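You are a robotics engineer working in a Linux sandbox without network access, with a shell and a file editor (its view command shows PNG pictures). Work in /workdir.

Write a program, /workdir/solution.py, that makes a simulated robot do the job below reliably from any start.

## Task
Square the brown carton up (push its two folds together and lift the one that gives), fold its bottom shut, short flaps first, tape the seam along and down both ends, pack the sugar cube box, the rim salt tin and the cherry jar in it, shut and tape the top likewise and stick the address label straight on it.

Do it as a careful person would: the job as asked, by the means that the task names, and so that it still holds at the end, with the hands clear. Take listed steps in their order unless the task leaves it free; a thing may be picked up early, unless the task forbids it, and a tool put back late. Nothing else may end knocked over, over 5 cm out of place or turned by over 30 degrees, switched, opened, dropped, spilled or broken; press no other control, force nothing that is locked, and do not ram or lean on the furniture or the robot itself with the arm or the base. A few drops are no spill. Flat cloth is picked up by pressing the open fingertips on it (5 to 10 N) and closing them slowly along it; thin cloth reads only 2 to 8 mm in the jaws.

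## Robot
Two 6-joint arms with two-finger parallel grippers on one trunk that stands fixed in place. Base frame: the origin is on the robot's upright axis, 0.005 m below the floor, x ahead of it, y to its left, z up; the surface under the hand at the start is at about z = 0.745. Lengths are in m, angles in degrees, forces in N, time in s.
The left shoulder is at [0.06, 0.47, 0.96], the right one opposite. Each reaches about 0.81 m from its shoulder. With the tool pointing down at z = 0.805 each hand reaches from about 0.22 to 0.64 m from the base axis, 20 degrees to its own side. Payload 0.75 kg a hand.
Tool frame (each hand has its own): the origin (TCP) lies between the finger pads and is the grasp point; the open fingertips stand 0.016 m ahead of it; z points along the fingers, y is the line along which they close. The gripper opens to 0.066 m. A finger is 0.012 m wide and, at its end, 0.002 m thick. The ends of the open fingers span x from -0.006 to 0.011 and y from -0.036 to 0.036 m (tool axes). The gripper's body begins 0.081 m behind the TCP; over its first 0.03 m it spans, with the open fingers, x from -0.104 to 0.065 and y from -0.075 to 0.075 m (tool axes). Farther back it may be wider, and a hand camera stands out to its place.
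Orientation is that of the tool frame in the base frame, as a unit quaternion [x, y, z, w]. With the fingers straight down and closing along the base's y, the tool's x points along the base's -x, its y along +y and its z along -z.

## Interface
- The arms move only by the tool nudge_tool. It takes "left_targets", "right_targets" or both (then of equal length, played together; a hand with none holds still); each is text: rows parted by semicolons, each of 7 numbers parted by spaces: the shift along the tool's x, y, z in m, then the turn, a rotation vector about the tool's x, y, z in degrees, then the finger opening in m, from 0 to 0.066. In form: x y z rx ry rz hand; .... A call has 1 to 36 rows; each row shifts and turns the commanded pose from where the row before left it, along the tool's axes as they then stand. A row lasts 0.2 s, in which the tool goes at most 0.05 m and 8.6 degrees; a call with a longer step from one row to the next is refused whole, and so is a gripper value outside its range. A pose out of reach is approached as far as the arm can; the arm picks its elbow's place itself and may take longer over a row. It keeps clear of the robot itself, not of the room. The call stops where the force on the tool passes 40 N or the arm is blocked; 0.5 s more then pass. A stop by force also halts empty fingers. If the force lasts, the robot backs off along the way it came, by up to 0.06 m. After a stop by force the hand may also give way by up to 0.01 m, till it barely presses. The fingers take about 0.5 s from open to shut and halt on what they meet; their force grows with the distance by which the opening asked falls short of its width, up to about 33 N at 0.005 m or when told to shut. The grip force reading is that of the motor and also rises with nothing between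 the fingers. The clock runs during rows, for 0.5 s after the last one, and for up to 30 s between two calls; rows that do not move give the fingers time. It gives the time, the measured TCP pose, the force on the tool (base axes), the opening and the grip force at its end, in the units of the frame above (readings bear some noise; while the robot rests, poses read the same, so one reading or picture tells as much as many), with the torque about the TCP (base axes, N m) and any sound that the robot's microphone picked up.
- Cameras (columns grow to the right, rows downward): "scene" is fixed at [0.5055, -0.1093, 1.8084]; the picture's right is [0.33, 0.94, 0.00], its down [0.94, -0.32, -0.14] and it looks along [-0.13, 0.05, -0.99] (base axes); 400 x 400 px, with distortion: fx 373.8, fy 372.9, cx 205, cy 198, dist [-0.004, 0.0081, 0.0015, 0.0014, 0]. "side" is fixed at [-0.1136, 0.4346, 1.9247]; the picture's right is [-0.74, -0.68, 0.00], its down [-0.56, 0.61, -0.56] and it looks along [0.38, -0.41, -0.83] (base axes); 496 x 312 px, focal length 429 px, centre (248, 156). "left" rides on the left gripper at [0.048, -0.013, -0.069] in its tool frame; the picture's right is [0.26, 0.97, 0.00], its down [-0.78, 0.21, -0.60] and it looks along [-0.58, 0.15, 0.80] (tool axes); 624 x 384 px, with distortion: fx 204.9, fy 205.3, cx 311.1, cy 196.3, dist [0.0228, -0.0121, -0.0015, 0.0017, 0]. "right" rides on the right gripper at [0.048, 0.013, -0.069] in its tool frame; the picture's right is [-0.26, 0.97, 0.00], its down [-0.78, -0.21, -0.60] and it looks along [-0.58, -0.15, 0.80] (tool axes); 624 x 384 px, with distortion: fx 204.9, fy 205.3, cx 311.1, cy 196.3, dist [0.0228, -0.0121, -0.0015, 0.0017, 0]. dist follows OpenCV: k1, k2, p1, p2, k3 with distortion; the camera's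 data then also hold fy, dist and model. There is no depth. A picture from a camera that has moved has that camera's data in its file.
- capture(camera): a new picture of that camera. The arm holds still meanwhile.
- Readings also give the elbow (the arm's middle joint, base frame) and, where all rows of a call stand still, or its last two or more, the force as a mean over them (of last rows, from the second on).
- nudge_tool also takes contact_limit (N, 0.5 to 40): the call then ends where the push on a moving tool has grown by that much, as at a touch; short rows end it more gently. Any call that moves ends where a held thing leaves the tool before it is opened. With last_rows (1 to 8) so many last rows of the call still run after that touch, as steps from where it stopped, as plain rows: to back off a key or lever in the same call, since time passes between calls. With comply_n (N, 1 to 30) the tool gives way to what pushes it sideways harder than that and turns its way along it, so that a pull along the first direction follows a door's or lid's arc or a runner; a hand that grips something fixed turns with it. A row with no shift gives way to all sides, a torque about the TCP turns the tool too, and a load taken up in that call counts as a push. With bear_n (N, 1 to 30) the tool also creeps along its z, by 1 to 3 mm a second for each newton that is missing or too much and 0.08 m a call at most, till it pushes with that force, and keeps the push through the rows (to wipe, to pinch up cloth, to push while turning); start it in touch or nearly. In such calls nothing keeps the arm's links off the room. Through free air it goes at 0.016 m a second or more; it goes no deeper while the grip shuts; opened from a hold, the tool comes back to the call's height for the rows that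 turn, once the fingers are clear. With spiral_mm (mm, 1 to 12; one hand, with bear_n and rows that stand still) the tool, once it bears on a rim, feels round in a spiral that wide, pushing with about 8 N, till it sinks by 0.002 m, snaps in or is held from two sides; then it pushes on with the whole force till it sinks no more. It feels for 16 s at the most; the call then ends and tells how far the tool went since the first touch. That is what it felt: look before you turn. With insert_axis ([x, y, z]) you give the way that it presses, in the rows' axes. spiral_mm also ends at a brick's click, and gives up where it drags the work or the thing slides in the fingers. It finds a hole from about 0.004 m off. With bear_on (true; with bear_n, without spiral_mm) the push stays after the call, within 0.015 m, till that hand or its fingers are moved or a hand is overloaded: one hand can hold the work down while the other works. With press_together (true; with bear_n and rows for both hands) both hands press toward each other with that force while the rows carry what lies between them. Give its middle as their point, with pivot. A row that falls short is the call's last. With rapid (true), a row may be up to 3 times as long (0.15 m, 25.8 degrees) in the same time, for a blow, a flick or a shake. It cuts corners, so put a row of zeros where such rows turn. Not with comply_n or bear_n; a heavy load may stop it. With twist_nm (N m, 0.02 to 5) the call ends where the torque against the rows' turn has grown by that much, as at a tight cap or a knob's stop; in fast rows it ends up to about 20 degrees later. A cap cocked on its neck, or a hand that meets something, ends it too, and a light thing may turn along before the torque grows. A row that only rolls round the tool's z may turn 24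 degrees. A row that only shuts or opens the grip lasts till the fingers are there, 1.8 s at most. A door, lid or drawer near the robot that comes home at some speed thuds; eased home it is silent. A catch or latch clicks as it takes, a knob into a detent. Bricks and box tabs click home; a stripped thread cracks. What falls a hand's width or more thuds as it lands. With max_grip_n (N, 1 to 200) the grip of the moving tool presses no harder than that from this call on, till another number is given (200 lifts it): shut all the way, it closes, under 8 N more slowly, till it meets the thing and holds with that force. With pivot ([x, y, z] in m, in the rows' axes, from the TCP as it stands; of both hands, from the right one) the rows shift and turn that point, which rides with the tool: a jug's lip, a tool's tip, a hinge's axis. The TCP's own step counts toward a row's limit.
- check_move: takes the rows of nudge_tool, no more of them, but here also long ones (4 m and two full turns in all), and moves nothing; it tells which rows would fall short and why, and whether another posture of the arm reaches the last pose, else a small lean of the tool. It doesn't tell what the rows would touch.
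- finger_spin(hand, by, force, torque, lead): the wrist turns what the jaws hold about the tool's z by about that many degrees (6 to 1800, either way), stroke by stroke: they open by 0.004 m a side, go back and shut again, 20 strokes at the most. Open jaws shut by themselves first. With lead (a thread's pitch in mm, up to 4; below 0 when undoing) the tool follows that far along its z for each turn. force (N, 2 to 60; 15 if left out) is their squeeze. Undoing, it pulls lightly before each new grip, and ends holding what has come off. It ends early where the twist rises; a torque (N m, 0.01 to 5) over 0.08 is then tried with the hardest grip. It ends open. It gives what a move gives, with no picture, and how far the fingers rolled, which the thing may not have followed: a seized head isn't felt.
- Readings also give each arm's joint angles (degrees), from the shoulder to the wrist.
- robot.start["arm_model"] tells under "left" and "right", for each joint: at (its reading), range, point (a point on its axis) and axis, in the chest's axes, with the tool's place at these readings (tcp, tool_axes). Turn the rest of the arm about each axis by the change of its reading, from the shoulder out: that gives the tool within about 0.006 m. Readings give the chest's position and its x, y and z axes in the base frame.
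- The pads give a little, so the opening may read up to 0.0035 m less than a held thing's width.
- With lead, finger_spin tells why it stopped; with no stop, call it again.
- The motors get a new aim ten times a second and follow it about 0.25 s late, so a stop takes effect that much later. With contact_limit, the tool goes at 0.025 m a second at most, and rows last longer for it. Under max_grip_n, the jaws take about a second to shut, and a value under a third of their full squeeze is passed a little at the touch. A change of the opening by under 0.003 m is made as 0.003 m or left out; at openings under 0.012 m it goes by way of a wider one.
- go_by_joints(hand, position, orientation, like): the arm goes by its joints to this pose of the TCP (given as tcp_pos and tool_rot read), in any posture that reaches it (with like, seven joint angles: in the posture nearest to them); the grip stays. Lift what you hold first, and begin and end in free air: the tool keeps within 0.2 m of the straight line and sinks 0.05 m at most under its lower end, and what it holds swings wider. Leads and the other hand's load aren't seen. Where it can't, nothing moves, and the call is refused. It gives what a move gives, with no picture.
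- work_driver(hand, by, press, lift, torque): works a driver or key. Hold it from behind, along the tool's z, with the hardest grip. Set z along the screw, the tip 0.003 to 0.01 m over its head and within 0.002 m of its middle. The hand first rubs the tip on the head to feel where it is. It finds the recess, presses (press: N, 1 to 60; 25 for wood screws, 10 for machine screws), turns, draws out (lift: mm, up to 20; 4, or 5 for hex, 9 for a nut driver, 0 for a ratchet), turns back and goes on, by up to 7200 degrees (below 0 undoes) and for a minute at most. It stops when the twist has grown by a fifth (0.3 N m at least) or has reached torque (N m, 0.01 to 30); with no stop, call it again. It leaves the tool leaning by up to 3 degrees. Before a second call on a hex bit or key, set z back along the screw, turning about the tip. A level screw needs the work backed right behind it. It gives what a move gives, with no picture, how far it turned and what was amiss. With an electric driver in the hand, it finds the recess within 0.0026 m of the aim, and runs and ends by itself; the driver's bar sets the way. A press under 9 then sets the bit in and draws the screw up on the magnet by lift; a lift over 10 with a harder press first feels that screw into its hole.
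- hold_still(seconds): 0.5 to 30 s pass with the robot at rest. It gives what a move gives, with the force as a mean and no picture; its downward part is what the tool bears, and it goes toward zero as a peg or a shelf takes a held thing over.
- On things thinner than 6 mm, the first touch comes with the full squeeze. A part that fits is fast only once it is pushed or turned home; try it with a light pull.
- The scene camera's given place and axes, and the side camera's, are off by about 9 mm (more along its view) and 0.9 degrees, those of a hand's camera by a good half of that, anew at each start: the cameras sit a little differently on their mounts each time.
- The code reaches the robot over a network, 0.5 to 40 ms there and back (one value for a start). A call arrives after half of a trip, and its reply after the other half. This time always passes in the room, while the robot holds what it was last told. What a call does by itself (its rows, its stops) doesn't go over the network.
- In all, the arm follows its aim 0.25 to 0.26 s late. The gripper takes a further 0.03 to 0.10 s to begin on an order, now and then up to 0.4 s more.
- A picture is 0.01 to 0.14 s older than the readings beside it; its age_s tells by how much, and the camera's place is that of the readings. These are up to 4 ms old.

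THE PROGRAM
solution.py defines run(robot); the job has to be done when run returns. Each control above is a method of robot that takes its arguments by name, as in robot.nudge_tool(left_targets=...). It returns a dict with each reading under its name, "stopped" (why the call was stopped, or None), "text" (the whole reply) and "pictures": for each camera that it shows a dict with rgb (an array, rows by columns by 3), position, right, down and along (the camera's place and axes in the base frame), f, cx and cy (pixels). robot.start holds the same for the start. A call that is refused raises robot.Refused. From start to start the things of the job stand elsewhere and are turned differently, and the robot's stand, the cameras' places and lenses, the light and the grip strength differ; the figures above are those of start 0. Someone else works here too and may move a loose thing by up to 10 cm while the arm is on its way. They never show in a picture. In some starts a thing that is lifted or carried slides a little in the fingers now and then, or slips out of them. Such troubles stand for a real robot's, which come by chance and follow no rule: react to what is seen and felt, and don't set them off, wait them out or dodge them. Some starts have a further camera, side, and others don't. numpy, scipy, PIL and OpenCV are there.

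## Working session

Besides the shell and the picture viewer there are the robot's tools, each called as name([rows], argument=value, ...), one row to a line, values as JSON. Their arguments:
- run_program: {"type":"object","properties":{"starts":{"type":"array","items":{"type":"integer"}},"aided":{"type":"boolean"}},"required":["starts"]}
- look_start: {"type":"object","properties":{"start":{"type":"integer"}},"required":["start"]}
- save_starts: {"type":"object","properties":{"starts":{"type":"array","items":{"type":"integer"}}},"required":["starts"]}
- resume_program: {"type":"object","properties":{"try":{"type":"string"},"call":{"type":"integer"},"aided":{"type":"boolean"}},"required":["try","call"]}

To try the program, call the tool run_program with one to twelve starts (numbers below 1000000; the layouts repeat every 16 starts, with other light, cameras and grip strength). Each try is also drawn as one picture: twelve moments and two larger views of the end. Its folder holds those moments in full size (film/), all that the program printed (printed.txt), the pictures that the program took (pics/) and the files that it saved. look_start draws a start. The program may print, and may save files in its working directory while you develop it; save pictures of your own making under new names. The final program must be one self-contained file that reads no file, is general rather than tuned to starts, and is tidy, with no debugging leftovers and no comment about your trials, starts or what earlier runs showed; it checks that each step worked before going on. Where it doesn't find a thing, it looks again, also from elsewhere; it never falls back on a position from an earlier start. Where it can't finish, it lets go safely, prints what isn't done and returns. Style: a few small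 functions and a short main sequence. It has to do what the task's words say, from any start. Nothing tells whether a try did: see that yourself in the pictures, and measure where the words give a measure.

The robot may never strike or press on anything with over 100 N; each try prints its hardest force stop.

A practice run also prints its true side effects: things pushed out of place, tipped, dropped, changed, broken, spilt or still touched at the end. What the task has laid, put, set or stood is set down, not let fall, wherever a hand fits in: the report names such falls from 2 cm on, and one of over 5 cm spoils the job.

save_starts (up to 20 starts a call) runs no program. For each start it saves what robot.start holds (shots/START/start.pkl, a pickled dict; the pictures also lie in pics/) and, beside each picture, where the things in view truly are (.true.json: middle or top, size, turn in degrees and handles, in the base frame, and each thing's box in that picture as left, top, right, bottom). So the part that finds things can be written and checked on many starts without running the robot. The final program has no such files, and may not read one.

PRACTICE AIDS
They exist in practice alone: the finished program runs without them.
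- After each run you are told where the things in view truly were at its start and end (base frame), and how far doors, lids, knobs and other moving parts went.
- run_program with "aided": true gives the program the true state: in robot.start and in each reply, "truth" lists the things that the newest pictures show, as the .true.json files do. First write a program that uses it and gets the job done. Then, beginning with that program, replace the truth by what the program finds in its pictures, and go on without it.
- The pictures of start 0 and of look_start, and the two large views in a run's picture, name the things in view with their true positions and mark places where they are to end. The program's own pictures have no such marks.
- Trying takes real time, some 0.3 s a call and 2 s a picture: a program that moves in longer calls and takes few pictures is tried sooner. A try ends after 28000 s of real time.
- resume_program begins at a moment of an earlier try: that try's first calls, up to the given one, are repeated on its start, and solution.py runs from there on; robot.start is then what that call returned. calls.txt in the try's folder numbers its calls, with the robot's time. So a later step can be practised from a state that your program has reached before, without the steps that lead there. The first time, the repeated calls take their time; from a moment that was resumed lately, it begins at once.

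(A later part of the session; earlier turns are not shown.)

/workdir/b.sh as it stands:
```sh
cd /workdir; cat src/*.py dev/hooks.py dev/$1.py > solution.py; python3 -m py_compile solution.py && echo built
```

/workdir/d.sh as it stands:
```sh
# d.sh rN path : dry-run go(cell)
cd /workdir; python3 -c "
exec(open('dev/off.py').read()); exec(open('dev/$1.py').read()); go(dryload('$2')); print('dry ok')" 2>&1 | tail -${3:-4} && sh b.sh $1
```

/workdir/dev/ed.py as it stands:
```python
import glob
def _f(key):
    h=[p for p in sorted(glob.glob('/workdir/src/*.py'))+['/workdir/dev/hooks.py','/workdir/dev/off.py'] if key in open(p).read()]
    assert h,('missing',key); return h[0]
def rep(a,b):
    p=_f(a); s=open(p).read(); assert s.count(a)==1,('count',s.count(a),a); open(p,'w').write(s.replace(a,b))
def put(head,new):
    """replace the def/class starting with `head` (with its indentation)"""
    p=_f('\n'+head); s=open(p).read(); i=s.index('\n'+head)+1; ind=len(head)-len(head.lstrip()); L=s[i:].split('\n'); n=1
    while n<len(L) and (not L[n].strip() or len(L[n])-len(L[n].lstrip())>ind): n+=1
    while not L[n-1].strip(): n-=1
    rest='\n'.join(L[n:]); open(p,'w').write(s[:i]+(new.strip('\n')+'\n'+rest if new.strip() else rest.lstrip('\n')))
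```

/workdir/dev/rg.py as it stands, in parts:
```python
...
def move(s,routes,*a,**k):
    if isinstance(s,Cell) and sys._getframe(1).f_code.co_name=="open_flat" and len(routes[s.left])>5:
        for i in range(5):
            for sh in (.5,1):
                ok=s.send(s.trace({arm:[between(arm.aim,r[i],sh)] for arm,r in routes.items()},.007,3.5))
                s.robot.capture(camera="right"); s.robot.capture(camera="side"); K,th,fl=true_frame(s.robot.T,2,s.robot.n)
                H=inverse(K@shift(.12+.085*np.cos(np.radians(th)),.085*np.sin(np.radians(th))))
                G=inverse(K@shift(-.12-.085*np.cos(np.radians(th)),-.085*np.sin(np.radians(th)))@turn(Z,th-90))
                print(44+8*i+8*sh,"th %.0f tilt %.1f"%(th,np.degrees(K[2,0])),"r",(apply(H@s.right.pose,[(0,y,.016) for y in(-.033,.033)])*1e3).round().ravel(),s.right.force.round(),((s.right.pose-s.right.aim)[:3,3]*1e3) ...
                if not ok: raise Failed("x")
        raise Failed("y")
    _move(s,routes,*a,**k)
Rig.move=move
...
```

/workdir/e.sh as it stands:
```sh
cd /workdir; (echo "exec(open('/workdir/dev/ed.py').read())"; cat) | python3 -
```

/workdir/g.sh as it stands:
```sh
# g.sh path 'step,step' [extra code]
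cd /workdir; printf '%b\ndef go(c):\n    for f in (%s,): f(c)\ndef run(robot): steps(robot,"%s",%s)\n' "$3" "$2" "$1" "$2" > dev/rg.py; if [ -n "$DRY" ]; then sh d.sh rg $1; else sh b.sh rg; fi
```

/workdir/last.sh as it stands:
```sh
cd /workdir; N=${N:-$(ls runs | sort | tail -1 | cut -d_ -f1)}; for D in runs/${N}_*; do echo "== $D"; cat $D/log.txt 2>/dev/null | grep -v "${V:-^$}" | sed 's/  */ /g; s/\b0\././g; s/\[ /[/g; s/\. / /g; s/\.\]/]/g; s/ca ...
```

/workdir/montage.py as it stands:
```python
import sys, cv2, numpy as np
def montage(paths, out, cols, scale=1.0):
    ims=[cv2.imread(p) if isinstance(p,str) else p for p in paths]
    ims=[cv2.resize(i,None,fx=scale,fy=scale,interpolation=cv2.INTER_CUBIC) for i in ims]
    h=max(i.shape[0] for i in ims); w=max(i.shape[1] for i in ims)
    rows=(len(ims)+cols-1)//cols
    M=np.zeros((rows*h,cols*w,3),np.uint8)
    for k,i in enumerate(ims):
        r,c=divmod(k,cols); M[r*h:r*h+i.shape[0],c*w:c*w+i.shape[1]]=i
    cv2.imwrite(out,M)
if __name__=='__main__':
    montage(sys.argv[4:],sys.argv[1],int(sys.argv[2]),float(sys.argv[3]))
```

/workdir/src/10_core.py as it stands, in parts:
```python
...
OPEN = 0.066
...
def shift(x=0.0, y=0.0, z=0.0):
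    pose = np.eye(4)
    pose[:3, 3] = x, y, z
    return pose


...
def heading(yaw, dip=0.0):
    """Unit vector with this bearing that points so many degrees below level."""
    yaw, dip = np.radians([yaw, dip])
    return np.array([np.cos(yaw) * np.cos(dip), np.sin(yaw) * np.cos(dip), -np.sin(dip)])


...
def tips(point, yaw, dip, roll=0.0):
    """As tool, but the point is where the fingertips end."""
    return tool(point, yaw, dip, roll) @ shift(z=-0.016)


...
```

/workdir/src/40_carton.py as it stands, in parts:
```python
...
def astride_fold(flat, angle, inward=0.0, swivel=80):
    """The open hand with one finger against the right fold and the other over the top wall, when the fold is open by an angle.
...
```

resume_program(try="105_start31", call=37, aided=true)

```text
start 31: the program ran to its end; ended at 112 s after 63 calls; force stops 0; side effects: gift carton right is still touched; gift carton back is still touched; gift carton left is still touched; picture: runs/106_start31/film.png
truly, at the start (base frame, m): brown carton middle [0.398, -0.13, 0.752], turned -97.0 degrees; sugar cube box middle [0.557, 0.156, 0.767], turned 112.0 degrees; brown carton inside top [0.349, -0.124, 0.838], turned -97.0 degrees; rim salt tin middle [0.571, 0.014, 0.767], turned -62.0 degrees; cherry jar middle [0.415, 0.119, 0.78], turned 146.0 degrees; address label middle [0.661, 0.15, 0.825], turned -109.0 degrees; brown carton left bottom flap middle [0.308, -0.084, 0.759], turned to 0.0 degrees (shut 90.0, open 0.0); brown carton front bottom flap middle [0.3, -0.118, 0.752], turned to 0.0 degrees (shut 90.0, open 0.0); brown carton left wall middle [0.402, -0.095, 0.759], turned to 2.0 degrees (shut 90.0, open 0.0); brown carton back bottom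 flap middle [0.279, -0.287, 0.761], turned to 0.0 degrees (shut 90.0, open 0.0); brown carton back wall middle [0.377, -0.299, 0.761], turned to 178.0 degrees (shut 90.0, open 0.0); brown carton left top flap middle [0.497, -0.107, 0.759], turned to 0.0 degrees (shut 90.0, open 0.0); brown carton front top flap middle [0.496, -0.142, 0.752], turned to 0.0 degrees (shut 90.0, open 0.0); brown carton back top flap middle [0.476, -0.311, 0.761], turned to 0.0 degrees (shut 90.0, open 0.0); label feeder middle [0.686, 0.141, 0.787], turned -109.0 degrees
truly, at the end (base frame, m): brown carton middle [0.394, -0.129, 0.759], turned -96.0 degrees; sugar cube box middle [0.557, 0.156, 0.767], turned 112.0 degrees; brown carton inside top [0.345, -0.118, 0.846], turned -96.0 degrees; rim salt tin middle [0.571, 0.014, 0.767], turned -62.0 degrees; cherry jar middle [0.415, 0.119, 0.78], turned 146.0 degrees; address label middle [0.661, 0.15, 0.825], turned -109.0 degrees; brown carton left wall middle [0.404, -0.033, 0.835], turned to 68.6 degrees (shut 90.0, open 0.0); brown carton right wall middle [0.379, -0.275, 0.85], turned to 68.6 degrees (shut 90.0, open 0.0); brown carton left top flap middle [0.498, -0.043, 0.835], turned to 0.0 degrees (shut 90.0, open 0.0); brown carton back wall middle [0.389, -0.18, 0.925], turned to 111.4 degrees (shut 90.0, open 0.0); brown carton left bottom flap middle [0.309, -0.024, 0.835], turned to 0.0 degrees (shut 90.0, open 0.0); brown carton right top flap middle [0.474, -0.285, 0.849], turned to -0.0 degrees (shut 90.0, open 0.0); brown carton back top flap middle [0.487, -0.19, 0.925], turned to 0.0 degrees (shut 90.0, open 0.0); brown carton right bottom flap middle [0.285, -0.266, 0.849], turned to -0.0 degrees (shut 90.0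, open 0.0); brown carton back bottom flap middle [0.29, -0.17, 0.925], turned to 0.0 degrees (shut 90.0, open 0.0); brown carton front top flap middle [0.492, -0.139, 0.759], turned to 0.0 degrees (shut 90.0, open 0.0)
truly, parts that move: brown carton left bottom flap turns from 90 (shut) to 0 (open) degrees: 0 at the start, 0 to 0 on the way, 0 at the end; brown carton front bottom flap turns from 90 (shut) to 0 (open) degrees: 0 at the start, 0 to 0 on the way, 0 at the end; brown carton left wall turns from 90 (shut) to 0 (open) degrees: 2 at the start, 2 to 68.6 on the way, 68.6 at the end; brown carton back bottom flap turns from 90 (shut) to 0 (open) degrees: 0 at the start, 0 to 0 on the way, 0 at the end; brown carton back wall turns from 90 (shut) to 0 (open) degrees: 178 at the start, 111.4 to 178 on the way, 111.4 at the end; brown carton left top flap turns from 90 (shut) to 0 (open) degrees: 0 at the start, 0 to 0 on the way, 0 at the end; brown carton front top flap turns from 90 (shut) to 0 (open) degrees: 0 at the start, 0 to 0 on the way, 0 at the end; brown carton back top flap turns from 90 (shut) to 0 (open) degrees: 0 at the start, 0 to 0 on the way, 0 at the end
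```

```bash
cd /workdir; sh last.sh
```

```text
== runs/106_start31
#46 LOC (.396 -.127 -6) moved (-.001 -.001 0) skew 0 hits [205] err [2 -2 -] yaw -1.3 th 2 fl 0 ? 0 0 | 0 ? ? 0
 ?open_flat 0s [(.396 -.127 -6) 0 .06] room 12; touch l -1.7 touch r .248.0 th 45 tilt 1.7 r [-8 -20 -9 -68 5 -20] [-5 -4 -8] [1 -2 -1] l [-4 -4 - -8 13 -25] [-6 15 1] [4 2 3] 0 0 ? 0 | 0 0 0 0
52 th 43 tilt 3.4 r [-9 -19 -8 -69 7 -16] [-2 -2 -9] [1 -2 1] l [-8 -4 -4 -7 19 -24] [-7 13 7] [6 2 4] 0 0 ? 0 | 0 0 0 0
56.0 th 47 tilt 3.2 r [-10 -19 -8 -70 7 -12] [-7 -6 -4] [2 -3 2] l [-10 -1 -3 -8 20 -24] [- 3 -6] [8 5 -] 0 0 ? 0 | 0 0 0 0
60 th 52 tilt 2.0 r [-10 -19 -7 -72 5 -6] [-14 -8 -1] [2 -4 -2] l [-10 7 -2 -7 28 -23] [2  -6] [8 3 -] 0 0 ? 0 | 0 0 0 0
64.0 th 57 tilt 1.7 r [-10 -19 -7 -71 5 -6] [-8 -6 -4] [1 -4 -2] l [-11 17 1 -8 36 -22] [3 -4 -7] [7 3 1] 0 0 ? 0 | 0 0 0 0
68 th 60 tilt 1.9 r [-10 -20 -7 -71 4 -6] [-5 -7 -6] [1 -4 -3] l [-10 23 2 -8 41 -22] [5 -2 -7] [7 4 -2] 0 0 ? 0 | 0 0 0 0
72.0 th 63 tilt 1.9 r [-10 -20 -6 -71 4 -6] [-10 -10 -2] [1 -4 -2] l [-10 29 5 -7 45 -20] [- 4 -8] [6 6 -4] 0 0 ? 0 | 0 0 0 0
76 th 65 tilt 2.1 r [-10 -20 -6 -71 4 -6] [-12 -11 -2] [1 -5 -2] l [-9 47 5 -7 60 -22] [- 2 -6] [8 3 4] 0 0 ? 0 | 0 0 0 0
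80.0 th 67 tilt 2.9 r [-9 -21 -6 -70 3 -6] [-14 -12 -1] [2 -5 -] l [-8 57 6 -7 67 -23] [-5 10 2] [9 4 4] 0 0 ? 0 | 0 0 0 0
84 th 69 tilt 3.7 r [-9 -20 -6 -70 3 -6] [-14 -16 3] [3 -5 3] l [-7 68 6 -7 74 -23] [-11 17 5] [10 6 3] 0 0 ? 0 | 0 0 0 0
FAILED y ['square_up', 'open_flat', 'move']
#100 err [-2 -2 7] yaw -.3 th 69 fl 0 0 ? 0 | 0 0 0 0
SAVED fail @ 100 t 112 real 135
```

```bash
cd /workdir; sed -i 's/for i in range(5):/for i in range(9):/; s/\.round(),fl)/.round())/' tmp/x.txt; sh g.sh 105_start31/survey37 'square_up' "$(cat tmp/x.txt)"
```

```text
built
```

resume_program(try="105_start31", call=37, aided=true)

```text
start 31: the program ran to its end; ended at 118 s after 78 calls; force stops 1, the hardest at 40 N; side effects: gift carton right is still touched; gift carton back is still touched; gift carton left is still touched; picture: runs/107_start31/film.png
truly, at the start (base frame, m): brown carton middle [0.398, -0.13, 0.752], turned -97.0 degrees; sugar cube box middle [0.557, 0.156, 0.767], turned 112.0 degrees; brown carton inside top [0.349, -0.124, 0.838], turned -97.0 degrees; rim salt tin middle [0.571, 0.014, 0.767], turned -62.0 degrees; cherry jar middle [0.415, 0.119, 0.78], turned 146.0 degrees; address label middle [0.661, 0.15, 0.825], turned -109.0 degrees; brown carton left bottom flap middle [0.308, -0.084, 0.759], turned to 0.0 degrees (shut 90.0, open 0.0); brown carton front bottom flap middle [0.3, -0.118, 0.752], turned to 0.0 degrees (shut 90.0, open 0.0); brown carton left wall middle [0.402, -0.095, 0.759], turned to 2.0 degrees (shut 90.0, open 0.0); brown carton back bottom flap middle [0.279, -0.287, 0.761], turned to 0.0 degrees (shut 90.0, open 0.0); brown carton back wall middle [0.377, -0.299, 0.761], turned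 to 178.0 degrees (shut 90.0, open 0.0); brown carton left top flap middle [0.497, -0.107, 0.759], turned to 0.0 degrees (shut 90.0, open 0.0); brown carton front top flap middle [0.496, -0.142, 0.752], turned to 0.0 degrees (shut 90.0, open 0.0); brown carton back top flap middle [0.476, -0.311, 0.761], turned to 0.0 degrees (shut 90.0, open 0.0); label feeder middle [0.686, 0.141, 0.787], turned -109.0 degrees
truly, at the end (base frame, m): brown carton middle [0.403, -0.116, 0.767], turned -94.0 degrees; sugar cube box middle [0.557, 0.156, 0.767], turned 112.0 degrees; brown carton inside top [0.354, -0.1, 0.853], turned -94.0 degrees; rim salt tin middle [0.571, 0.015, 0.767], turned -62.0 degrees; cherry jar middle [0.415, 0.119, 0.78], turned 146.0 degrees; address label middle [0.661, 0.15, 0.825], turned -109.0 degrees; brown carton left wall middle [0.41, -0.016, 0.836], turned to 68.2 degrees (shut 90.0, open 0.0); brown carton right wall middle [0.392, -0.257, 0.867], turned to 68.2 degrees (shut 90.0, open 0.0); brown carton left top flap middle [0.505, -0.023, 0.836], turned to 0.0 degrees (shut 90.0, open 0.0); brown carton back wall middle [0.399, -0.157, 0.936], turned to 111.8 degrees (shut 90.0, open 0.0); brown carton left bottom flap middle [0.316, -0.008, 0.836], turned to 0.0 degrees (shut 90.0, open 0.0); brown carton right top flap middle [0.486, -0.264, 0.867], turned to -0.0 degrees (shut 90.0, open 0.0); brown carton back top flap middle [0.498, -0.164, 0.936], turned to 0.0 degrees (shut 90.0, open 0.0); brown carton right bottom flap middle [0.297, -0.249, 0.867], turned to -0.0 degrees (shut 90.0, open 0.0); brown carton back bottom flap middle [0.301, -0.149, 0.936], turned to 0.0 degrees (shut 90.0, open 0.0); brown carton front top flap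 middle [0.501, -0.123, 0.767], turned to 0.0 degrees (shut 90.0, open 0.0)
truly, parts that move: brown carton left bottom flap turns from 90 (shut) to 0 (open) degrees: 0 at the start, 0 to 0 on the way, 0 at the end; brown carton front bottom flap turns from 90 (shut) to 0 (open) degrees: 0 at the start, 0 to 0 on the way, 0 at the end; brown carton left wall turns from 90 (shut) to 0 (open) degrees: 2 at the start, 2 to 70.4 on the way, 68.2 at the end; brown carton back bottom flap turns from 90 (shut) to 0 (open) degrees: 0 at the start, 0 to 0 on the way, 0 at the end; brown carton back wall turns from 90 (shut) to 0 (open) degrees: 178 at the start, 109.6 to 178 on the way, 111.8 at the end; brown carton left top flap turns from 90 (shut) to 0 (open) degrees: 0 at the start, 0 to 0 on the way, 0 at the end; brown carton front top flap turns from 90 (shut) to 0 (open) degrees: 0 at the start, 0 to 0 on the way, 0 at the end; brown carton back top flap turns from 90 (shut) to 0 (open) degrees: 0 at the start, 0 to 0 on the way, 0 at the end
```

```bash
cd /workdir; sh last.sh | tail -12; python3 - <<'E'
import glob,cv2,sys
sys.path.insert(0,'/workdir')
from montage import montage
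d=sorted(glob.glob('/workdir/runs/107*'))[0]
r=sorted(glob.glob(d+'/pics/*right.png')); s=sorted(glob.glob(d+'/pics/*side.png'))
montage([cv2.imread(r[-1])[:,100:560],cv2.resize(cv2.imread(s[-1])[50:230,180:396],(460,384))],'/workdir/tmp/v.png',2,1)
E
```

```text
76 th 65 tilt 2.3 r [-9 -21 -7 -71 3 -7] [-13 -10 -2] [2 -6 -3] l [-9 47 4 -7 60 -23] [- 3 -6] [8 3 4]
80.0 th 66 tilt 3.2 r [-10 -21 -7 -71 4 -7] [-14 -12 -] [3 -5 1] l [-8 57 6 -7 67 -22] [-8 12 2] [7 4 3]
84 th 68 tilt 4.0 r [-9 -21 -7 -71 3 -7] [-13 -15 3] [4 -6 3] l [-7 68 6 -6 74 -23] [-11 17 7] [9 5 4]
88.0 th 68 tilt 4.8 r [-9 -21 -7 -70 3 -7] [-13 -18 8] [6 -7 6] l [-7 75 5 -7 78 -25] [-11 19 7] [11 7 3]
92 th 69 tilt 5.5 r [-9 -21 -7 -71 3 -7] [-15 -23 9] [7 -9 8] l [-6 82 5 -7 83 -25] [-7 16 6] [12 7 3]
96.0 th 70 tilt 6.4 r [-9 -21 -7 -70 3 -7] [-16 -26 14] [8 -11 13] l [-7 78 6 -7 78 -24] [4 8 7] [12 10 ]
100 th 70 tilt 7.0 r [-9 -20 -7 -70 3 -7] [-18 -30 16] [10 -13 17] l [-7 75 6 -7 75 -24] [5 10 6] [13 13 -1]
 #112 nudge_tool stopped in row 2 (right hand): the force on the tool passed its limit at 40 N (the readings are from after the stop); the commanded pose is now the measured one 
104.0 th 68 tilt 7.7 r [-9 -20 -7 -71 4 -7] [6 2 4] [12 -19 21] l [-7 74 6 -7 74 -24] [-4 7 -] [16 15 -1]
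FAILED x ['square_up', 'open_flat', 'move']
#115 err [5 11 15] yaw 1.8 th 68 fl 0 0 ? 0 | 0 0 0 0
SAVED fail @ 115 t 118 real 107
```

View /workdir/tmp/v.png

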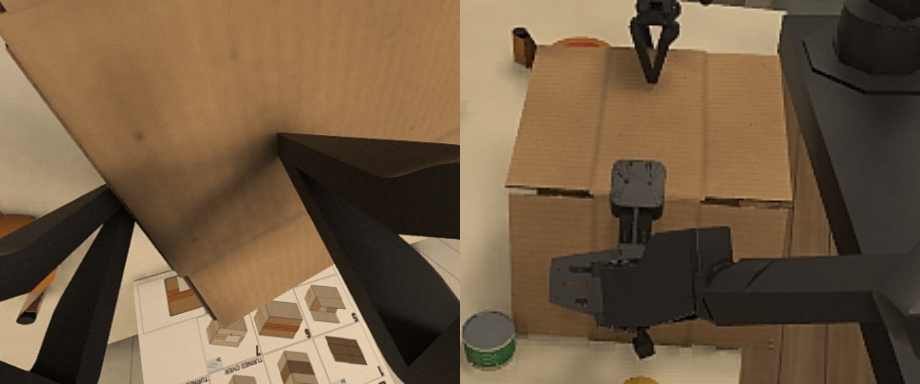

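```bash
cd /workdir; sh e.sh <<'E'
put('def astride_fold(','''def astride_fold(flat, angle, inward=0.0, swivel=80):
    """The open hand with one finger against the right fold and the other over the top wall, when the fold is open by an angle.

    While the carton is nearly flat the hand swivels, so that the finger's hard side pushes rather than its pad.
    Later it tilts the other finger clear, so that the corner does not wedge between the two."""
    swivel, tilt = np.interp(angle, (25, 55), (swivel, 0)), np.interp(angle, (50, 76, 108, 120), (12, 19, 19, 13))
    cos, sin, _ = heading(angle)
    y = -0.12 - (0.17 - inward) * cos + min(0.002 - 0.0035 * sin, (0.01 * cos - 0.0035) / sin) - 0.0067 * np.sin(np.radians(swivel))
    return flat @ tips((0, y, max((0.17 - inward) * sin - 0.006, 0.003)), 90 - swivel, 90 - tilt, 90) @ shift(y=OPEN / 2)
''')
E
sed -i 's/for sh in (.5,1):/for sh in (1,):/; s/raise Failed("y")/return/' tmp/x.txt; sed -i 's/^    _move(s,routes,\*a,\*\*k)/    _move(s,routes,*a,**k)\n    if sys._getframe(1).f_code.co_name=="bend_past_square": peek(s,"bend",s.right)/' tmp/x.txt; sh g.sh 105_start31/survey37 'square_up,stand_on_end' "$(cat tmp/x.txt)"
```

```text
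built
```

resume_program(try="105_start31", call=37, aided=true)

```text
start 31: the program ran to its end; ended at 118 s after 38 calls; force stops 0; side effects: gift carton is still touched; picture: runs/108_start31/film.png
truly, at the start (base frame, m): brown carton middle [0.398, -0.13, 0.752], turned -97.0 degrees; sugar cube box middle [0.557, 0.156, 0.767], turned 112.0 degrees; brown carton inside top [0.349, -0.124, 0.838], turned -97.0 degrees; rim salt tin middle [0.571, 0.014, 0.767], turned -62.0 degrees; cherry jar middle [0.415, 0.119, 0.78], turned 146.0 degrees; address label middle [0.661, 0.15, 0.825], turned -109.0 degrees; brown carton left bottom flap middle [0.308, -0.084, 0.759], turned to 0.0 degrees (shut 90.0, open 0.0); brown carton front bottom flap middle [0.3, -0.118, 0.752], turned to 0.0 degrees (shut 90.0, open 0.0); brown carton left wall middle [0.402, -0.095, 0.759], turned to 2.0 degrees (shut 90.0, open 0.0); brown carton back bottom flap middle [0.279, -0.287, 0.761], turned to 0.0 degrees (shut 90.0, open 0.0); brown carton back wall middle [0.377, -0.299, 0.761], turned to 178.0 degrees (shut 90.0, open 0.0); brown carton left top flap middle [0.497, -0.107, 0.759], turned to 0.0 degrees (shut 90.0, open 0.0); brown carton front top flap middle [0.496, -0.142, 0.752], turned to 0.0 degrees (shut 90.0, open 0.0); brown carton back top flap middle [0.476, -0.311, 0.761], turned to 0.0 degrees (shut 90.0, open 0.0); label feeder middle [0.686, 0.141, 0.787], turned -109.0 degrees
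truly, at the end (base frame, m): brown carton middle [0.395, -0.115, 0.752], turned -96.0 degrees; sugar cube box middle [0.557, 0.156, 0.767], turned 112.0 degrees; brown carton inside top [0.346, -0.11, 0.838], turned -96.0 degrees; rim salt tin middle [0.573, 0.016, 0.767], turned -63.0 degrees; cherry jar middle [0.415, 0.119, 0.78], turned 146.0 degrees; address label middle [0.661, 0.15, 0.825], turned -109.0 degrees; brown carton left wall middle [0.399, -0.08, 0.759], turned to 2.6 degrees (shut 90.0, open 0.0); brown carton left top flap middle [0.493, -0.089, 0.759], turned to 0.0 degrees (shut 90.0, open 0.0); brown carton left bottom flap middle [0.304, -0.07, 0.759], turned to 0.0 degrees (shut 90.0, open 0.0); red tape gun middle [0.454, -0.537, 0.779], turned -6.0 degrees; brown carton back wall middle [0.378, -0.284, 0.763], turned to 177.4 degrees (shut 90.0, open 0.0); brown carton front top flap middle [0.493, -0.124, 0.752], turned to 0.2 degrees (shut 90.0, open 0.0); brown carton back top flap middle [0.476, -0.293, 0.763], turned to 0.5 degrees (shut 90.0, open 0.0); brown carton front bottom flap middle [0.297, -0.105, 0.752], turned to 0.0 degrees (shut 90.0, open 0.0); brown carton back bottom flap middle [0.28, -0.274, 0.763], turned to 0.0 degrees (shut 90.0, open 0.0); label feeder middle [0.686, 0.141, 0.787], turned -109.0 degrees
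truly, parts that move: brown carton left bottom flap turns from 90 (shut) to 0 (open) degrees: 0 at the start, 0 to 0 on the way, 0 at the end; brown carton front bottom flap turns from 90 (shut) to 0 (open) degrees: 0 at the start, 0 to 0 on the way, 0 at the end; brown carton left wall turns from 90 (shut) to 0 (open) degrees: 2 at the start, 2 to 14.3 on the way, 2.6 at the end; brown carton back bottom flap turns from 90 (shut) to 0 (open) degrees: 0 at the start, 0 to 0 on the way, 0 at the end; brown carton back wall turns from 90 (shut) to 0 (open) degrees: 178 at the start, 165.7 to 178 on the way, 177.4 at the end; brown carton left top flap turns from 90 (shut) to 0 (open) degrees: 0 at the start, 0 to 0 on the way, 0 at the end; brown carton front top flap turns from 90 (shut) to 0 (open) degrees: 0 at the start, 0 to 0.2 on the way, 0.2 at the end; brown carton back top flap turns from 90 (shut) to 0 (open) degrees: 0 at the start, 0 to 0.5 on the way, 0.5 at the end
```

```bash
cd /workdir; sh last.sh | sed 's/ fl .*//'
```

```text
== runs/108_start31
#46 LOC (.397 -.127 -6) moved (.001 .000 0) skew 0 hits [205] err [1 -3 -] yaw -1.2 th 2
 ?open_flat 0s [(.397 -.127 -6) 0 .06] room 11; touch l -1.1 touch r -.0FAILED the fold did not give ['square_up', 'open_flat', 'lift_fold']
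#75 err [-3 11 -] yaw -.2 th 3
SAVED fail @ 75 t 118 real 83
```

```bash
cd /workdir && ls && wc -l src/*.py && cat src/10_core.py
```

```text
__pycache__
b.sh
crop.py
d.sh
dev
e.sh
fl.sh
g.sh
last.sh
lg.sh
montage.py
old
par.sh
pics
po.sh
runs
shots
solution.py
src
stack.py
start0
tmp
tr.sh
  419 src/10_core.py
  169 src/20_view.py
   95 src/22_things.py
   60 src/25_eyes.py
  170 src/28_cell.py
  104 src/30_plan.py
  223 src/40_carton.py
  152 src/45_flaps.py
  116 src/50_tape.py
  144 src/60_pack.py
   56 src/70_label.py
   37 src/90_main.py
 1745 total
"""Erects a flat carton, tapes its bottom, packs three goods, tapes its top and labels it."""
import contextlib
import copy
import itertools
from functools import cached_property

import cv2
import numpy as np
from numpy.lib.stride_tricks import sliding_window_view
from scipy.optimize import least_squares
from scipy.spatial.transform import Rotation

X, Y, Z = np.eye(3)
OPEN = 0.066
CLEAR = 1.16


class Failed(Exception):
    """A step did not work."""


class Cramped(Failed):
    """A motion was not begun, for lack of room."""


def require(condition, complaint):
    if not condition:
        raise Failed(complaint)


# ---------------------------------------------------------------- geometry

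def unit(v):
    return np.asarray(v, float) / np.linalg.norm(v)


def shift(x=0.0, y=0.0, z=0.0):
    pose = np.eye(4)
    pose[:3, 3] = x, y, z
    return pose


def turn(axis, degrees, about=(0.0, 0.0, 0.0)):
    pose = np.eye(4)
    pose[:3, :3] = cv2.Rodrigues(unit(axis) * np.radians(degrees))[0]
    pose[:3, 3] = about - pose[:3, :3] @ about
    return pose


def twist(six):
    """The pose given by a shift and a rotation vector."""
    pose = shift(*six[:3])
    pose[:3, :3] = cv2.Rodrigues(np.array(six[3:], float))[0]
    return pose


def place(x, y, z, yaw):
    return shift(x, y, z) @ turn(Z, yaw)


def inverse(pose):
    return np.linalg.inv(pose)


def apply(pose, points):
    return np.asarray(points, float) @ pose[:3, :3].T + pose[:3, 3]


def rotvec(pose):
    return Rotation.from_matrix(pose[:3, :3]).as_rotvec()


def yaw_of(pose):
    return np.degrees(np.arctan2(pose[1, 0], pose[0, 0]))


def wrap(degrees, period=360.0):
    return (degrees + period / 2) % period - period / 2


def heading(yaw, dip=0.0):
    """Unit vector with this bearing that points so many degrees below level."""
    yaw, dip = np.radians([yaw, dip])
    return np.array([np.cos(yaw) * np.cos(dip), np.sin(yaw) * np.cos(dip), -np.sin(dip)])


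def tool(point, yaw, dip, roll=0.0):
    """Tool pose whose fingers point along heading(yaw, dip); at roll 0 they close level."""
    return shift(*point) @ turn(Z, yaw) @ turn(Y, 90 + dip) @ turn(Z, roll)


def tips(point, yaw, dip, roll=0.0):
    """As tool, but the point is where the fingertips end."""
    return tool(point, yaw, dip, roll) @ shift(z=-0.016)


def between(a, b, share):
    pose = a @ twist(np.r_[0, 0, 0, rotvec(inverse(a) @ b) * share])
    pose[:3, 3] = a[:3, 3] + share * (b[:3, 3] - a[:3, 3])
    return pose


def alike(pose, other):
    """A level pose, turned half round if that brings it nearer to another."""
    return pose @ turn(Z, 180 * (pose[:3, 0] @ other[:3, 0] < 0))


def apart(a, b):
    """Distance and angle between two poses."""
    step = inverse(a) @ b
    return np.linalg.norm(step[:3, 3]), np.degrees(np.linalg.norm(rotvec(step)))


def divide(starts, routes, step, degrees):
    """Cuts routes of equal length into the same number of short straight steps."""
    fine = [[] for _ in routes]
    for goals in zip(*routes):
        count = 1 + int(max(max(np.divide(apart(a, b), (step, degrees))) for a, b in zip(starts, goals)))
        for poses, a, b in zip(fine, starts, goals):
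            poses += [between(a, b, (i + 1) / count) for i in range(count)]
        starts = goals
    return fine


def grid(*axes):
    return np.stack(np.meshgrid(*axes, indexing="ij"), -1).reshape(-1, len(axes))


def around(pose, xs, ys, yaws=(0,)):
    """Poses shifted and turned from a pose in all these ways, the nearest first."""
    changes = sorted(grid(xs, ys, yaws), key=lambda change: np.linalg.norm(change * (1, 1, 0.003)))
    return [shift(x, y) @ turn(Z, yaw, pose[:3, 3]) @ pose for x, y, yaw in changes]


def span(reach, pitch):
    return np.arange(-reach, reach + pitch / 2, pitch)


# ---------------------------------------------------------------- arms

UPPER_ARM, FOREARM, HAND = np.array([0.05955, 0.0, 0.3]), 0.3, 0.1997
JOINT_LOW = np.radians([-170, -98, 12, -171, -101, -171])
JOINT_HIGH = np.radians([170, 69.5, 161, 171, 122, 171])
PUSHING_ELBOW = np.radians(52)
FRICTION = np.radians([0.17, 1.12, 0.55, 0.2, 0.25, 0.2])
SAG = np.radians([0, 0.2, 0.125, 0.8, 0.45, 0])
STIFFNESS = np.array([160.0, 230.0, 400.0, 72.0, 110.0, 20.0])
FINGER_BALLS = np.array([(side * x, radius, z, radius) for side in (-1, 1) for x, z, radius in
                         ((0.005, 0.014, 0.002), (0.007, -0.004, 0.005), (0.01, -0.024, 0.009), (0.017, -0.054, 0.014))])
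HAND_BALLS = [(x, y, -0.09, 0.015) for x in (-0.01, 0.01) for y in (-0.06, -0.03, 0.03, 0.06)] + [
    (0.054, -0.013, -0.084, 0.015), (0.054, 0.013, -0.084, 0.015), (-0.085, 0, -0.117, 0.03),
    (-0.005, 0, -0.125, 0.033), (-0.005, 0, -0.165, 0.033), (0, 0, -0.2, 0.035)]
NO_LOAD = 0.0, np.zeros((1, 4))


def spin(axis, angle):
    c, s = np.cos(angle), np.sin(angle)
    return np.array([[[1, 0, 0], [0, c, -s], [0, s, c]],
                     [[c, 0, s], [0, 1, 0], [-s, 0, c]],
                     [[c, -s, 0], [s, c, 0], [0, 0, 1]]][axis])


class Arm:
    """Kinematics and servo model of one arm. Joint angles are true ones: reading plus offset.

    Its load is a mass and balls (x, y, z, radius) in the tool's frame, the first at the centre of gravity."""

    def __init__(self, side, start):
        self.side = side
        self.signs = np.array([-1, 1, 1, -1, 1, -1]) if side == "left" else np.ones(6)
        self.shoulder = np.add(start["chest position"], start["arm_model"][side]["point"][1])
        self.offset = np.zeros(6)
        self.load, self.held, self.taken = NO_LOAD, None, None
        self.grip = OPEN
        self.read(start)
        self.restart()

    def read(self, reply):
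        self.reading = np.radians(np.delete(reply[self.side + "_joint angles"], 2)) * self.signs
        self.width = reply[self.side + "_grip_width"]
        self.force = np.array(reply[self.side + "_wrist_force"])

    def restart(self):
        self.sent, self.goal = self.fk(self.reading), self.reading.copy()
        self.drift, self.push = np.zeros(6), np.zeros(3)

    @property
    def q(self):
        return self.goal + self.offset

    @property
    def aim(self):
        return self.fk(self.q)

    @property
    def pose(self):
        return self.fk(self.reading + self.offset)

    @property
    def lost_load(self):
        return self.load is not NO_LOAD and self.width < self.grip + 0.005

    def chain(self, q):
        """Tool pose, a point on each joint's axis, and the axes."""
        waist = spin(2, q[0])
        elbow = self.shoulder + waist @ spin(1, q[1]) @ UPPER_ARM
        fore = waist @ spin(1, q[1] + q[2] - np.pi / 2)
        wrist = elbow + FOREARM * fore[:, 0]
        hand = fore @ spin(0, q[3]) @ spin(1, q[4])
        pose = shift(*(wrist + HAND * hand[:, 0]))
        pose[:3, :3] = hand @ spin(0, q[5]) @ spin(1, np.pi / 2)
        points = np.array([self.shoulder, self.shoulder, elbow, wrist, wrist, wrist])
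        return pose, points, np.array([Z, waist[:, 1], waist[:, 1], fore[:, 0], hand[:, 1], hand[:, 0]])

    def fk(self, q):
        return self.chain(q)[0]

    def balls(self, q):
        """Balls that fill the forearm, the hand and its load."""
        pose, points, _ = self.chain(q)
        finger = FINGER_BALLS + (0, self.grip / 2, 0, 0)
        balls = np.vstack([finger, finger * (1, -1, 1, 1), HAND_BALLS, self.load[1]])
        forearm = np.linspace(points[3], points[2], 8)[1:5]
        return np.r_[np.c_[apply(pose, balls[:, :3]), balls[:, 3]], np.c_[forearm, [0.028] * 4]]

    def leeway(self, path):
        """About how far the hand could stray from a path before a joint reached its end or the wrist came straight."""
        q = np.array(path) - self.offset
        bend = np.min(q[:, 4] * np.sign(q[0, 4])) - 0.06
        return min(0.2 * np.min([q - JOINT_LOW, JOINT_HIGH - q]), 0.2 * bend, 1 - np.cos((q[:, 2].min() - JOINT_LOW[2]) / 2))

    def postures(self, pose):
        """The joint angles that give a pose, with the wrist bent either way."""
        wrist = pose[:3, 3] - HAND * pose[:3, 2] - self.shoulder
        out, span, upper = np.hypot(*wrist[:2]), np.linalg.norm(wrist), np.linalg.norm(UPPER_ARM)
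        if not 0.1 < span < upper + FOREARM:
            return []
        lean = np.arctan2(out, wrist[2]) - np.arccos((upper ** 2 + span ** 2 - FOREARM ** 2) / (2 * upper * span))
        a, b = np.arctan2(wrist[1], wrist[0]), lean - np.arctan2(UPPER_ARM[0], UPPER_ARM[2])
        c = (np.arctan2(out - upper * np.sin(lean), wrist[2] - upper * np.cos(lean)) - b) % (2 * np.pi)
        m = (spin(2, a) @ spin(1, b + c - np.pi / 2)).T @ pose[:3, :3] @ spin(1, -np.pi / 2)
        both = np.array([[a, b, c, np.arctan2(s * m[1, 0], -s * m[2, 0]), s * np.arccos(np.clip(m[0, 0], -1, 1)),
                          np.arctan2(s * m[0, 1], s * m[0, 2])] for s in (1, -1)])
        return [q for q in both if np.all((q - self.offset > JOINT_LOW) & (q - self.offset < JOINT_HIGH))]

    def ik(self, pose, near=None):
        """The posture for a pose that continues from `near`; None if there is none."""
        near = self.q if near is None else near
        return next((q for q in self.postures(pose) if abs(q[3] - near[3]) < np.pi / 2 and abs(q[5] - near[5]) < 2), None)

    def follows(self, q, route):
        """Whether the arm can go along the whole route from posture q."""
        for pose in divide([self.fk(q)], [route], 0.05, 12)[0]:
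            q = self.ik(pose, q)
            if q is None:
                return False
        return True

    def entry(self, route):
        """The nearest posture from which the whole route can be followed."""
        for q in sorted(self.postures(route[0]), key=lambda q: np.abs(q - self.q).sum()):
            if self.follows(q, route):
                return q
        raise Failed("the %s arm does not reach" % self.side)

    def climb(self, q, height):
        """Postures that take the hand from q straight up to a height, with the wrist held stiff."""
        path = [q]
        for _ in range(25):
            pose, points, axes = self.chain(path[-1])
            rise = min(height - min(pose[2, 3], points[3, 2]), 0.035)
            if rise < 0.005:
                break
            rates = np.cross(axes[:3], pose[:3, 3] - points[:3])
            change = np.linalg.solve(rates @ rates.T + 0.001 * np.eye(3), rates @ Z * rise)
            path.append(np.clip(path[-1] + np.r_[change, 0, 0, 0], JOINT_LOW + self.offset, JOINT_HIGH + self.offset))
        return path

    def order(self, q):
        """The pose to command so that the joints come to rest at q despite friction and weight."""
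        pose, points, axes = self.chain(q)
        elbow, wrist = points[2], points[3]
        links = [(0.79, 0.25 * self.shoulder + 0.75 * elbow, 2), (0.73, 0.38 * elbow + 0.62 * wrist, 3),
                 (0.67, apply(pose, [-0.01, 0, -0.114]), 6)]

        def torque(mass, centre, joints=6):
            return 9.81 * mass * np.sum(np.cross(points - centre, Z) * axes, 1) * (np.arange(6) < joints)

        self.drift = np.clip(self.drift + (q - self.q) / np.radians(0.1), -1, 1)
        self.goal = q - self.offset
        strain = torque(self.load[0], apply(pose, self.load[1][0, :3])) - np.cross(axes, pose[:3, 3] - points) @ self.push
        sag = SAG * sum(torque(*link) for link in links) + strain / STIFFNESS
        return self.fk(np.minimum(self.goal + self.drift * FRICTION - sag, JOINT_HIGH + 0.007))

    def rows(self, order, count):
        """Rows of nudge_tool that take the commanded pose to `order`."""
        start, rows = self.sent, []
        for i in range(count):
            step = inverse(self.sent) @ between(start, order, (i + 1) / count)
            rows.append(" ".join("%.6f" % v for v in (*step[:3, 3], *np.degrees(rotvec(step)), self.grip)))
            self.sent = self.sent @ step
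        return rows


class Rig:
    """Both arms, moved in true base coordinates."""

    def __init__(self, robot):
        self.robot = robot
        self.arms = self.left, self.right = Arm("left", robot.start), Arm("right", robot.start)

    def note(self, reply):
        for arm in self.arms:
            arm.read(reply)
        return reply

    def wait(self):
        self.note(self.robot.hold_still(seconds=0.5))

    def send(self, paths, slowness=1, **options):
        """Has the robot run joint paths together. False if it stops short."""
        rows = {arm: [] for arm in paths}
        for i in range(max(map(len, paths.values()))):
            goals = {arm: path[min(i, len(path) - 1)] for arm, path in paths.items()}
            swing = max(np.abs(q - arm.q).max() for arm, q in goals.items()) / np.radians(10)
            orders = {arm: arm.order(q) for arm, q in goals.items()}
            count = 1 + int(max(swing, *(max(np.divide(apart(arm.sent, orders[arm]), (0.049, 8.5))) for arm in paths)))
            for arm in paths:
                rows[arm] += arm.rows(orders[arm], count * slowness)
        for i in range(0, max(map(len, rows.values())), 36):
            targets = {arm.side + "_targets": ";".join(rows[arm][i:i + 36]) for arm in paths}
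            reply = self.note(self.robot.nudge_tool(**targets, **options))
            if reply["stopped"] or "out of reach" in reply["text"]:
                return False
        return True

    def play(self, paths, **options):
        """Runs joint paths together. After a stop, which the joints' friction alone can cause, it goes on more slowly."""
        for slowness in (1, 2, 4, 4):
            if self.send(paths, slowness, **options):
                return
            paths = {arm: paths.get(arm, [arm.q]) for arm in self.arms}
            for arm in self.arms:
                self.resync(arm)
            require(not any(arm.lost_load for arm in paths), "something has slipped out of the fingers")
            done = max(np.argmin(np.abs(np.subtract(path, arm.q)).sum(1)) for arm, path in paths.items())
            paths = {arm: path[min(done, len(path) - 1):] for arm, path in paths.items()}
        raise Failed("a move was cut short")

    def jump(self, arm, q):
        """Lets the robot find its own way to a posture. False if it finds none."""
        before = arm.goal, arm.drift
        pose = arm.order(q)
        try:
            self.note(self.robot.go_by_joints(hand=arm.side, position=pose[:3, 3].tolist(),
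                                              orientation=Rotation.from_matrix(pose[:3, :3]).as_quat().tolist(),
                                              like=np.insert(np.degrees(arm.goal) * arm.signs, 2, 0).tolist()))
        except self.robot.Refused:
            arm.goal, arm.drift = before
            return False
        arm.sent = pose
        return True

    def resync(self, arm):
        """Makes the commanded pose known, where the arm now stands."""
        push = arm.push
        arm.restart()
        self.jump(arm, arm.q)
        if push.any():
            arm.push = push
            self.send({arm: [arm.q]})

    def trace(self, routes, step, degrees):
        """Joint paths that take each tool along straight lines through its list of poses."""
        paths = {arm: [arm.q] for arm in routes}
        for arm, poses in zip(routes, divide([arm.aim for arm in routes], list(routes.values()), step, degrees)):
            for pose in poses:
                paths[arm].append(arm.ik(pose, paths[arm][-1]))
                if paths[arm][-1] is None:
                    raise Failed("the %s arm does not reach" % arm.side)
        return {arm: path[1:] + path[-1:] for arm, path in paths.items()}

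    def move(self, routes, step=0.01, degrees=5.0):
        self.play(self.trace(routes, step, degrees))

    def swing(self, goals, degrees=6.0):
        """Takes each arm to its joint angles by turning all joints evenly."""
        count = 1 + int(max(np.abs(q - arm.q).max() for arm, q in goals.items()) / np.radians(degrees))
        self.play({arm: [*np.linspace(arm.q, q, count + 1)[1:], q] for arm, q in goals.items()})

    def rise(self, *arms, height=CLEAR):
        self.play({arm: arm.climb(arm.q, height) for arm in arms})

    def park(self, arm):
        """Takes a hand out of the other's way."""
        self.rise(arm)
        self.swing({arm: arm.q * (0, 1, 1, 1, 1, 1)})

    def enter(self, routes, height=CLEAR):
        """Brings each hand to the first pose of its route, in a posture that suits all of it."""
        self.descend({arm: arm.entry(route) for arm, route in routes.items()}, height)

    def descend(self, goals, height=CLEAR):
        """Takes each arm to its joint angles from above."""
        self.rise(*goals, height=height)
        descents = {arm: arm.climb(q, height)[::-1] for arm, q in goals.items()}
        for arm, path in descents.items():
            if path[0][4] * arm.q[4] > 0.05 or not self.jump(arm, path[0]):
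                self.swing({arm: path[0]})
        self.play(descents)

    def jaws(self, arm, width, force=200):
        arm.grip = width
        self.play({arm: [arm.q] * 3}, max_grip_n=force)

    def bear(self, arm, newtons):
        """Has a hand press down where it stands, until told otherwise."""
        for arm.push in np.linspace(arm.push, -newtons * Z, 3)[1:]:
            self.move({arm: [arm.aim]})
```

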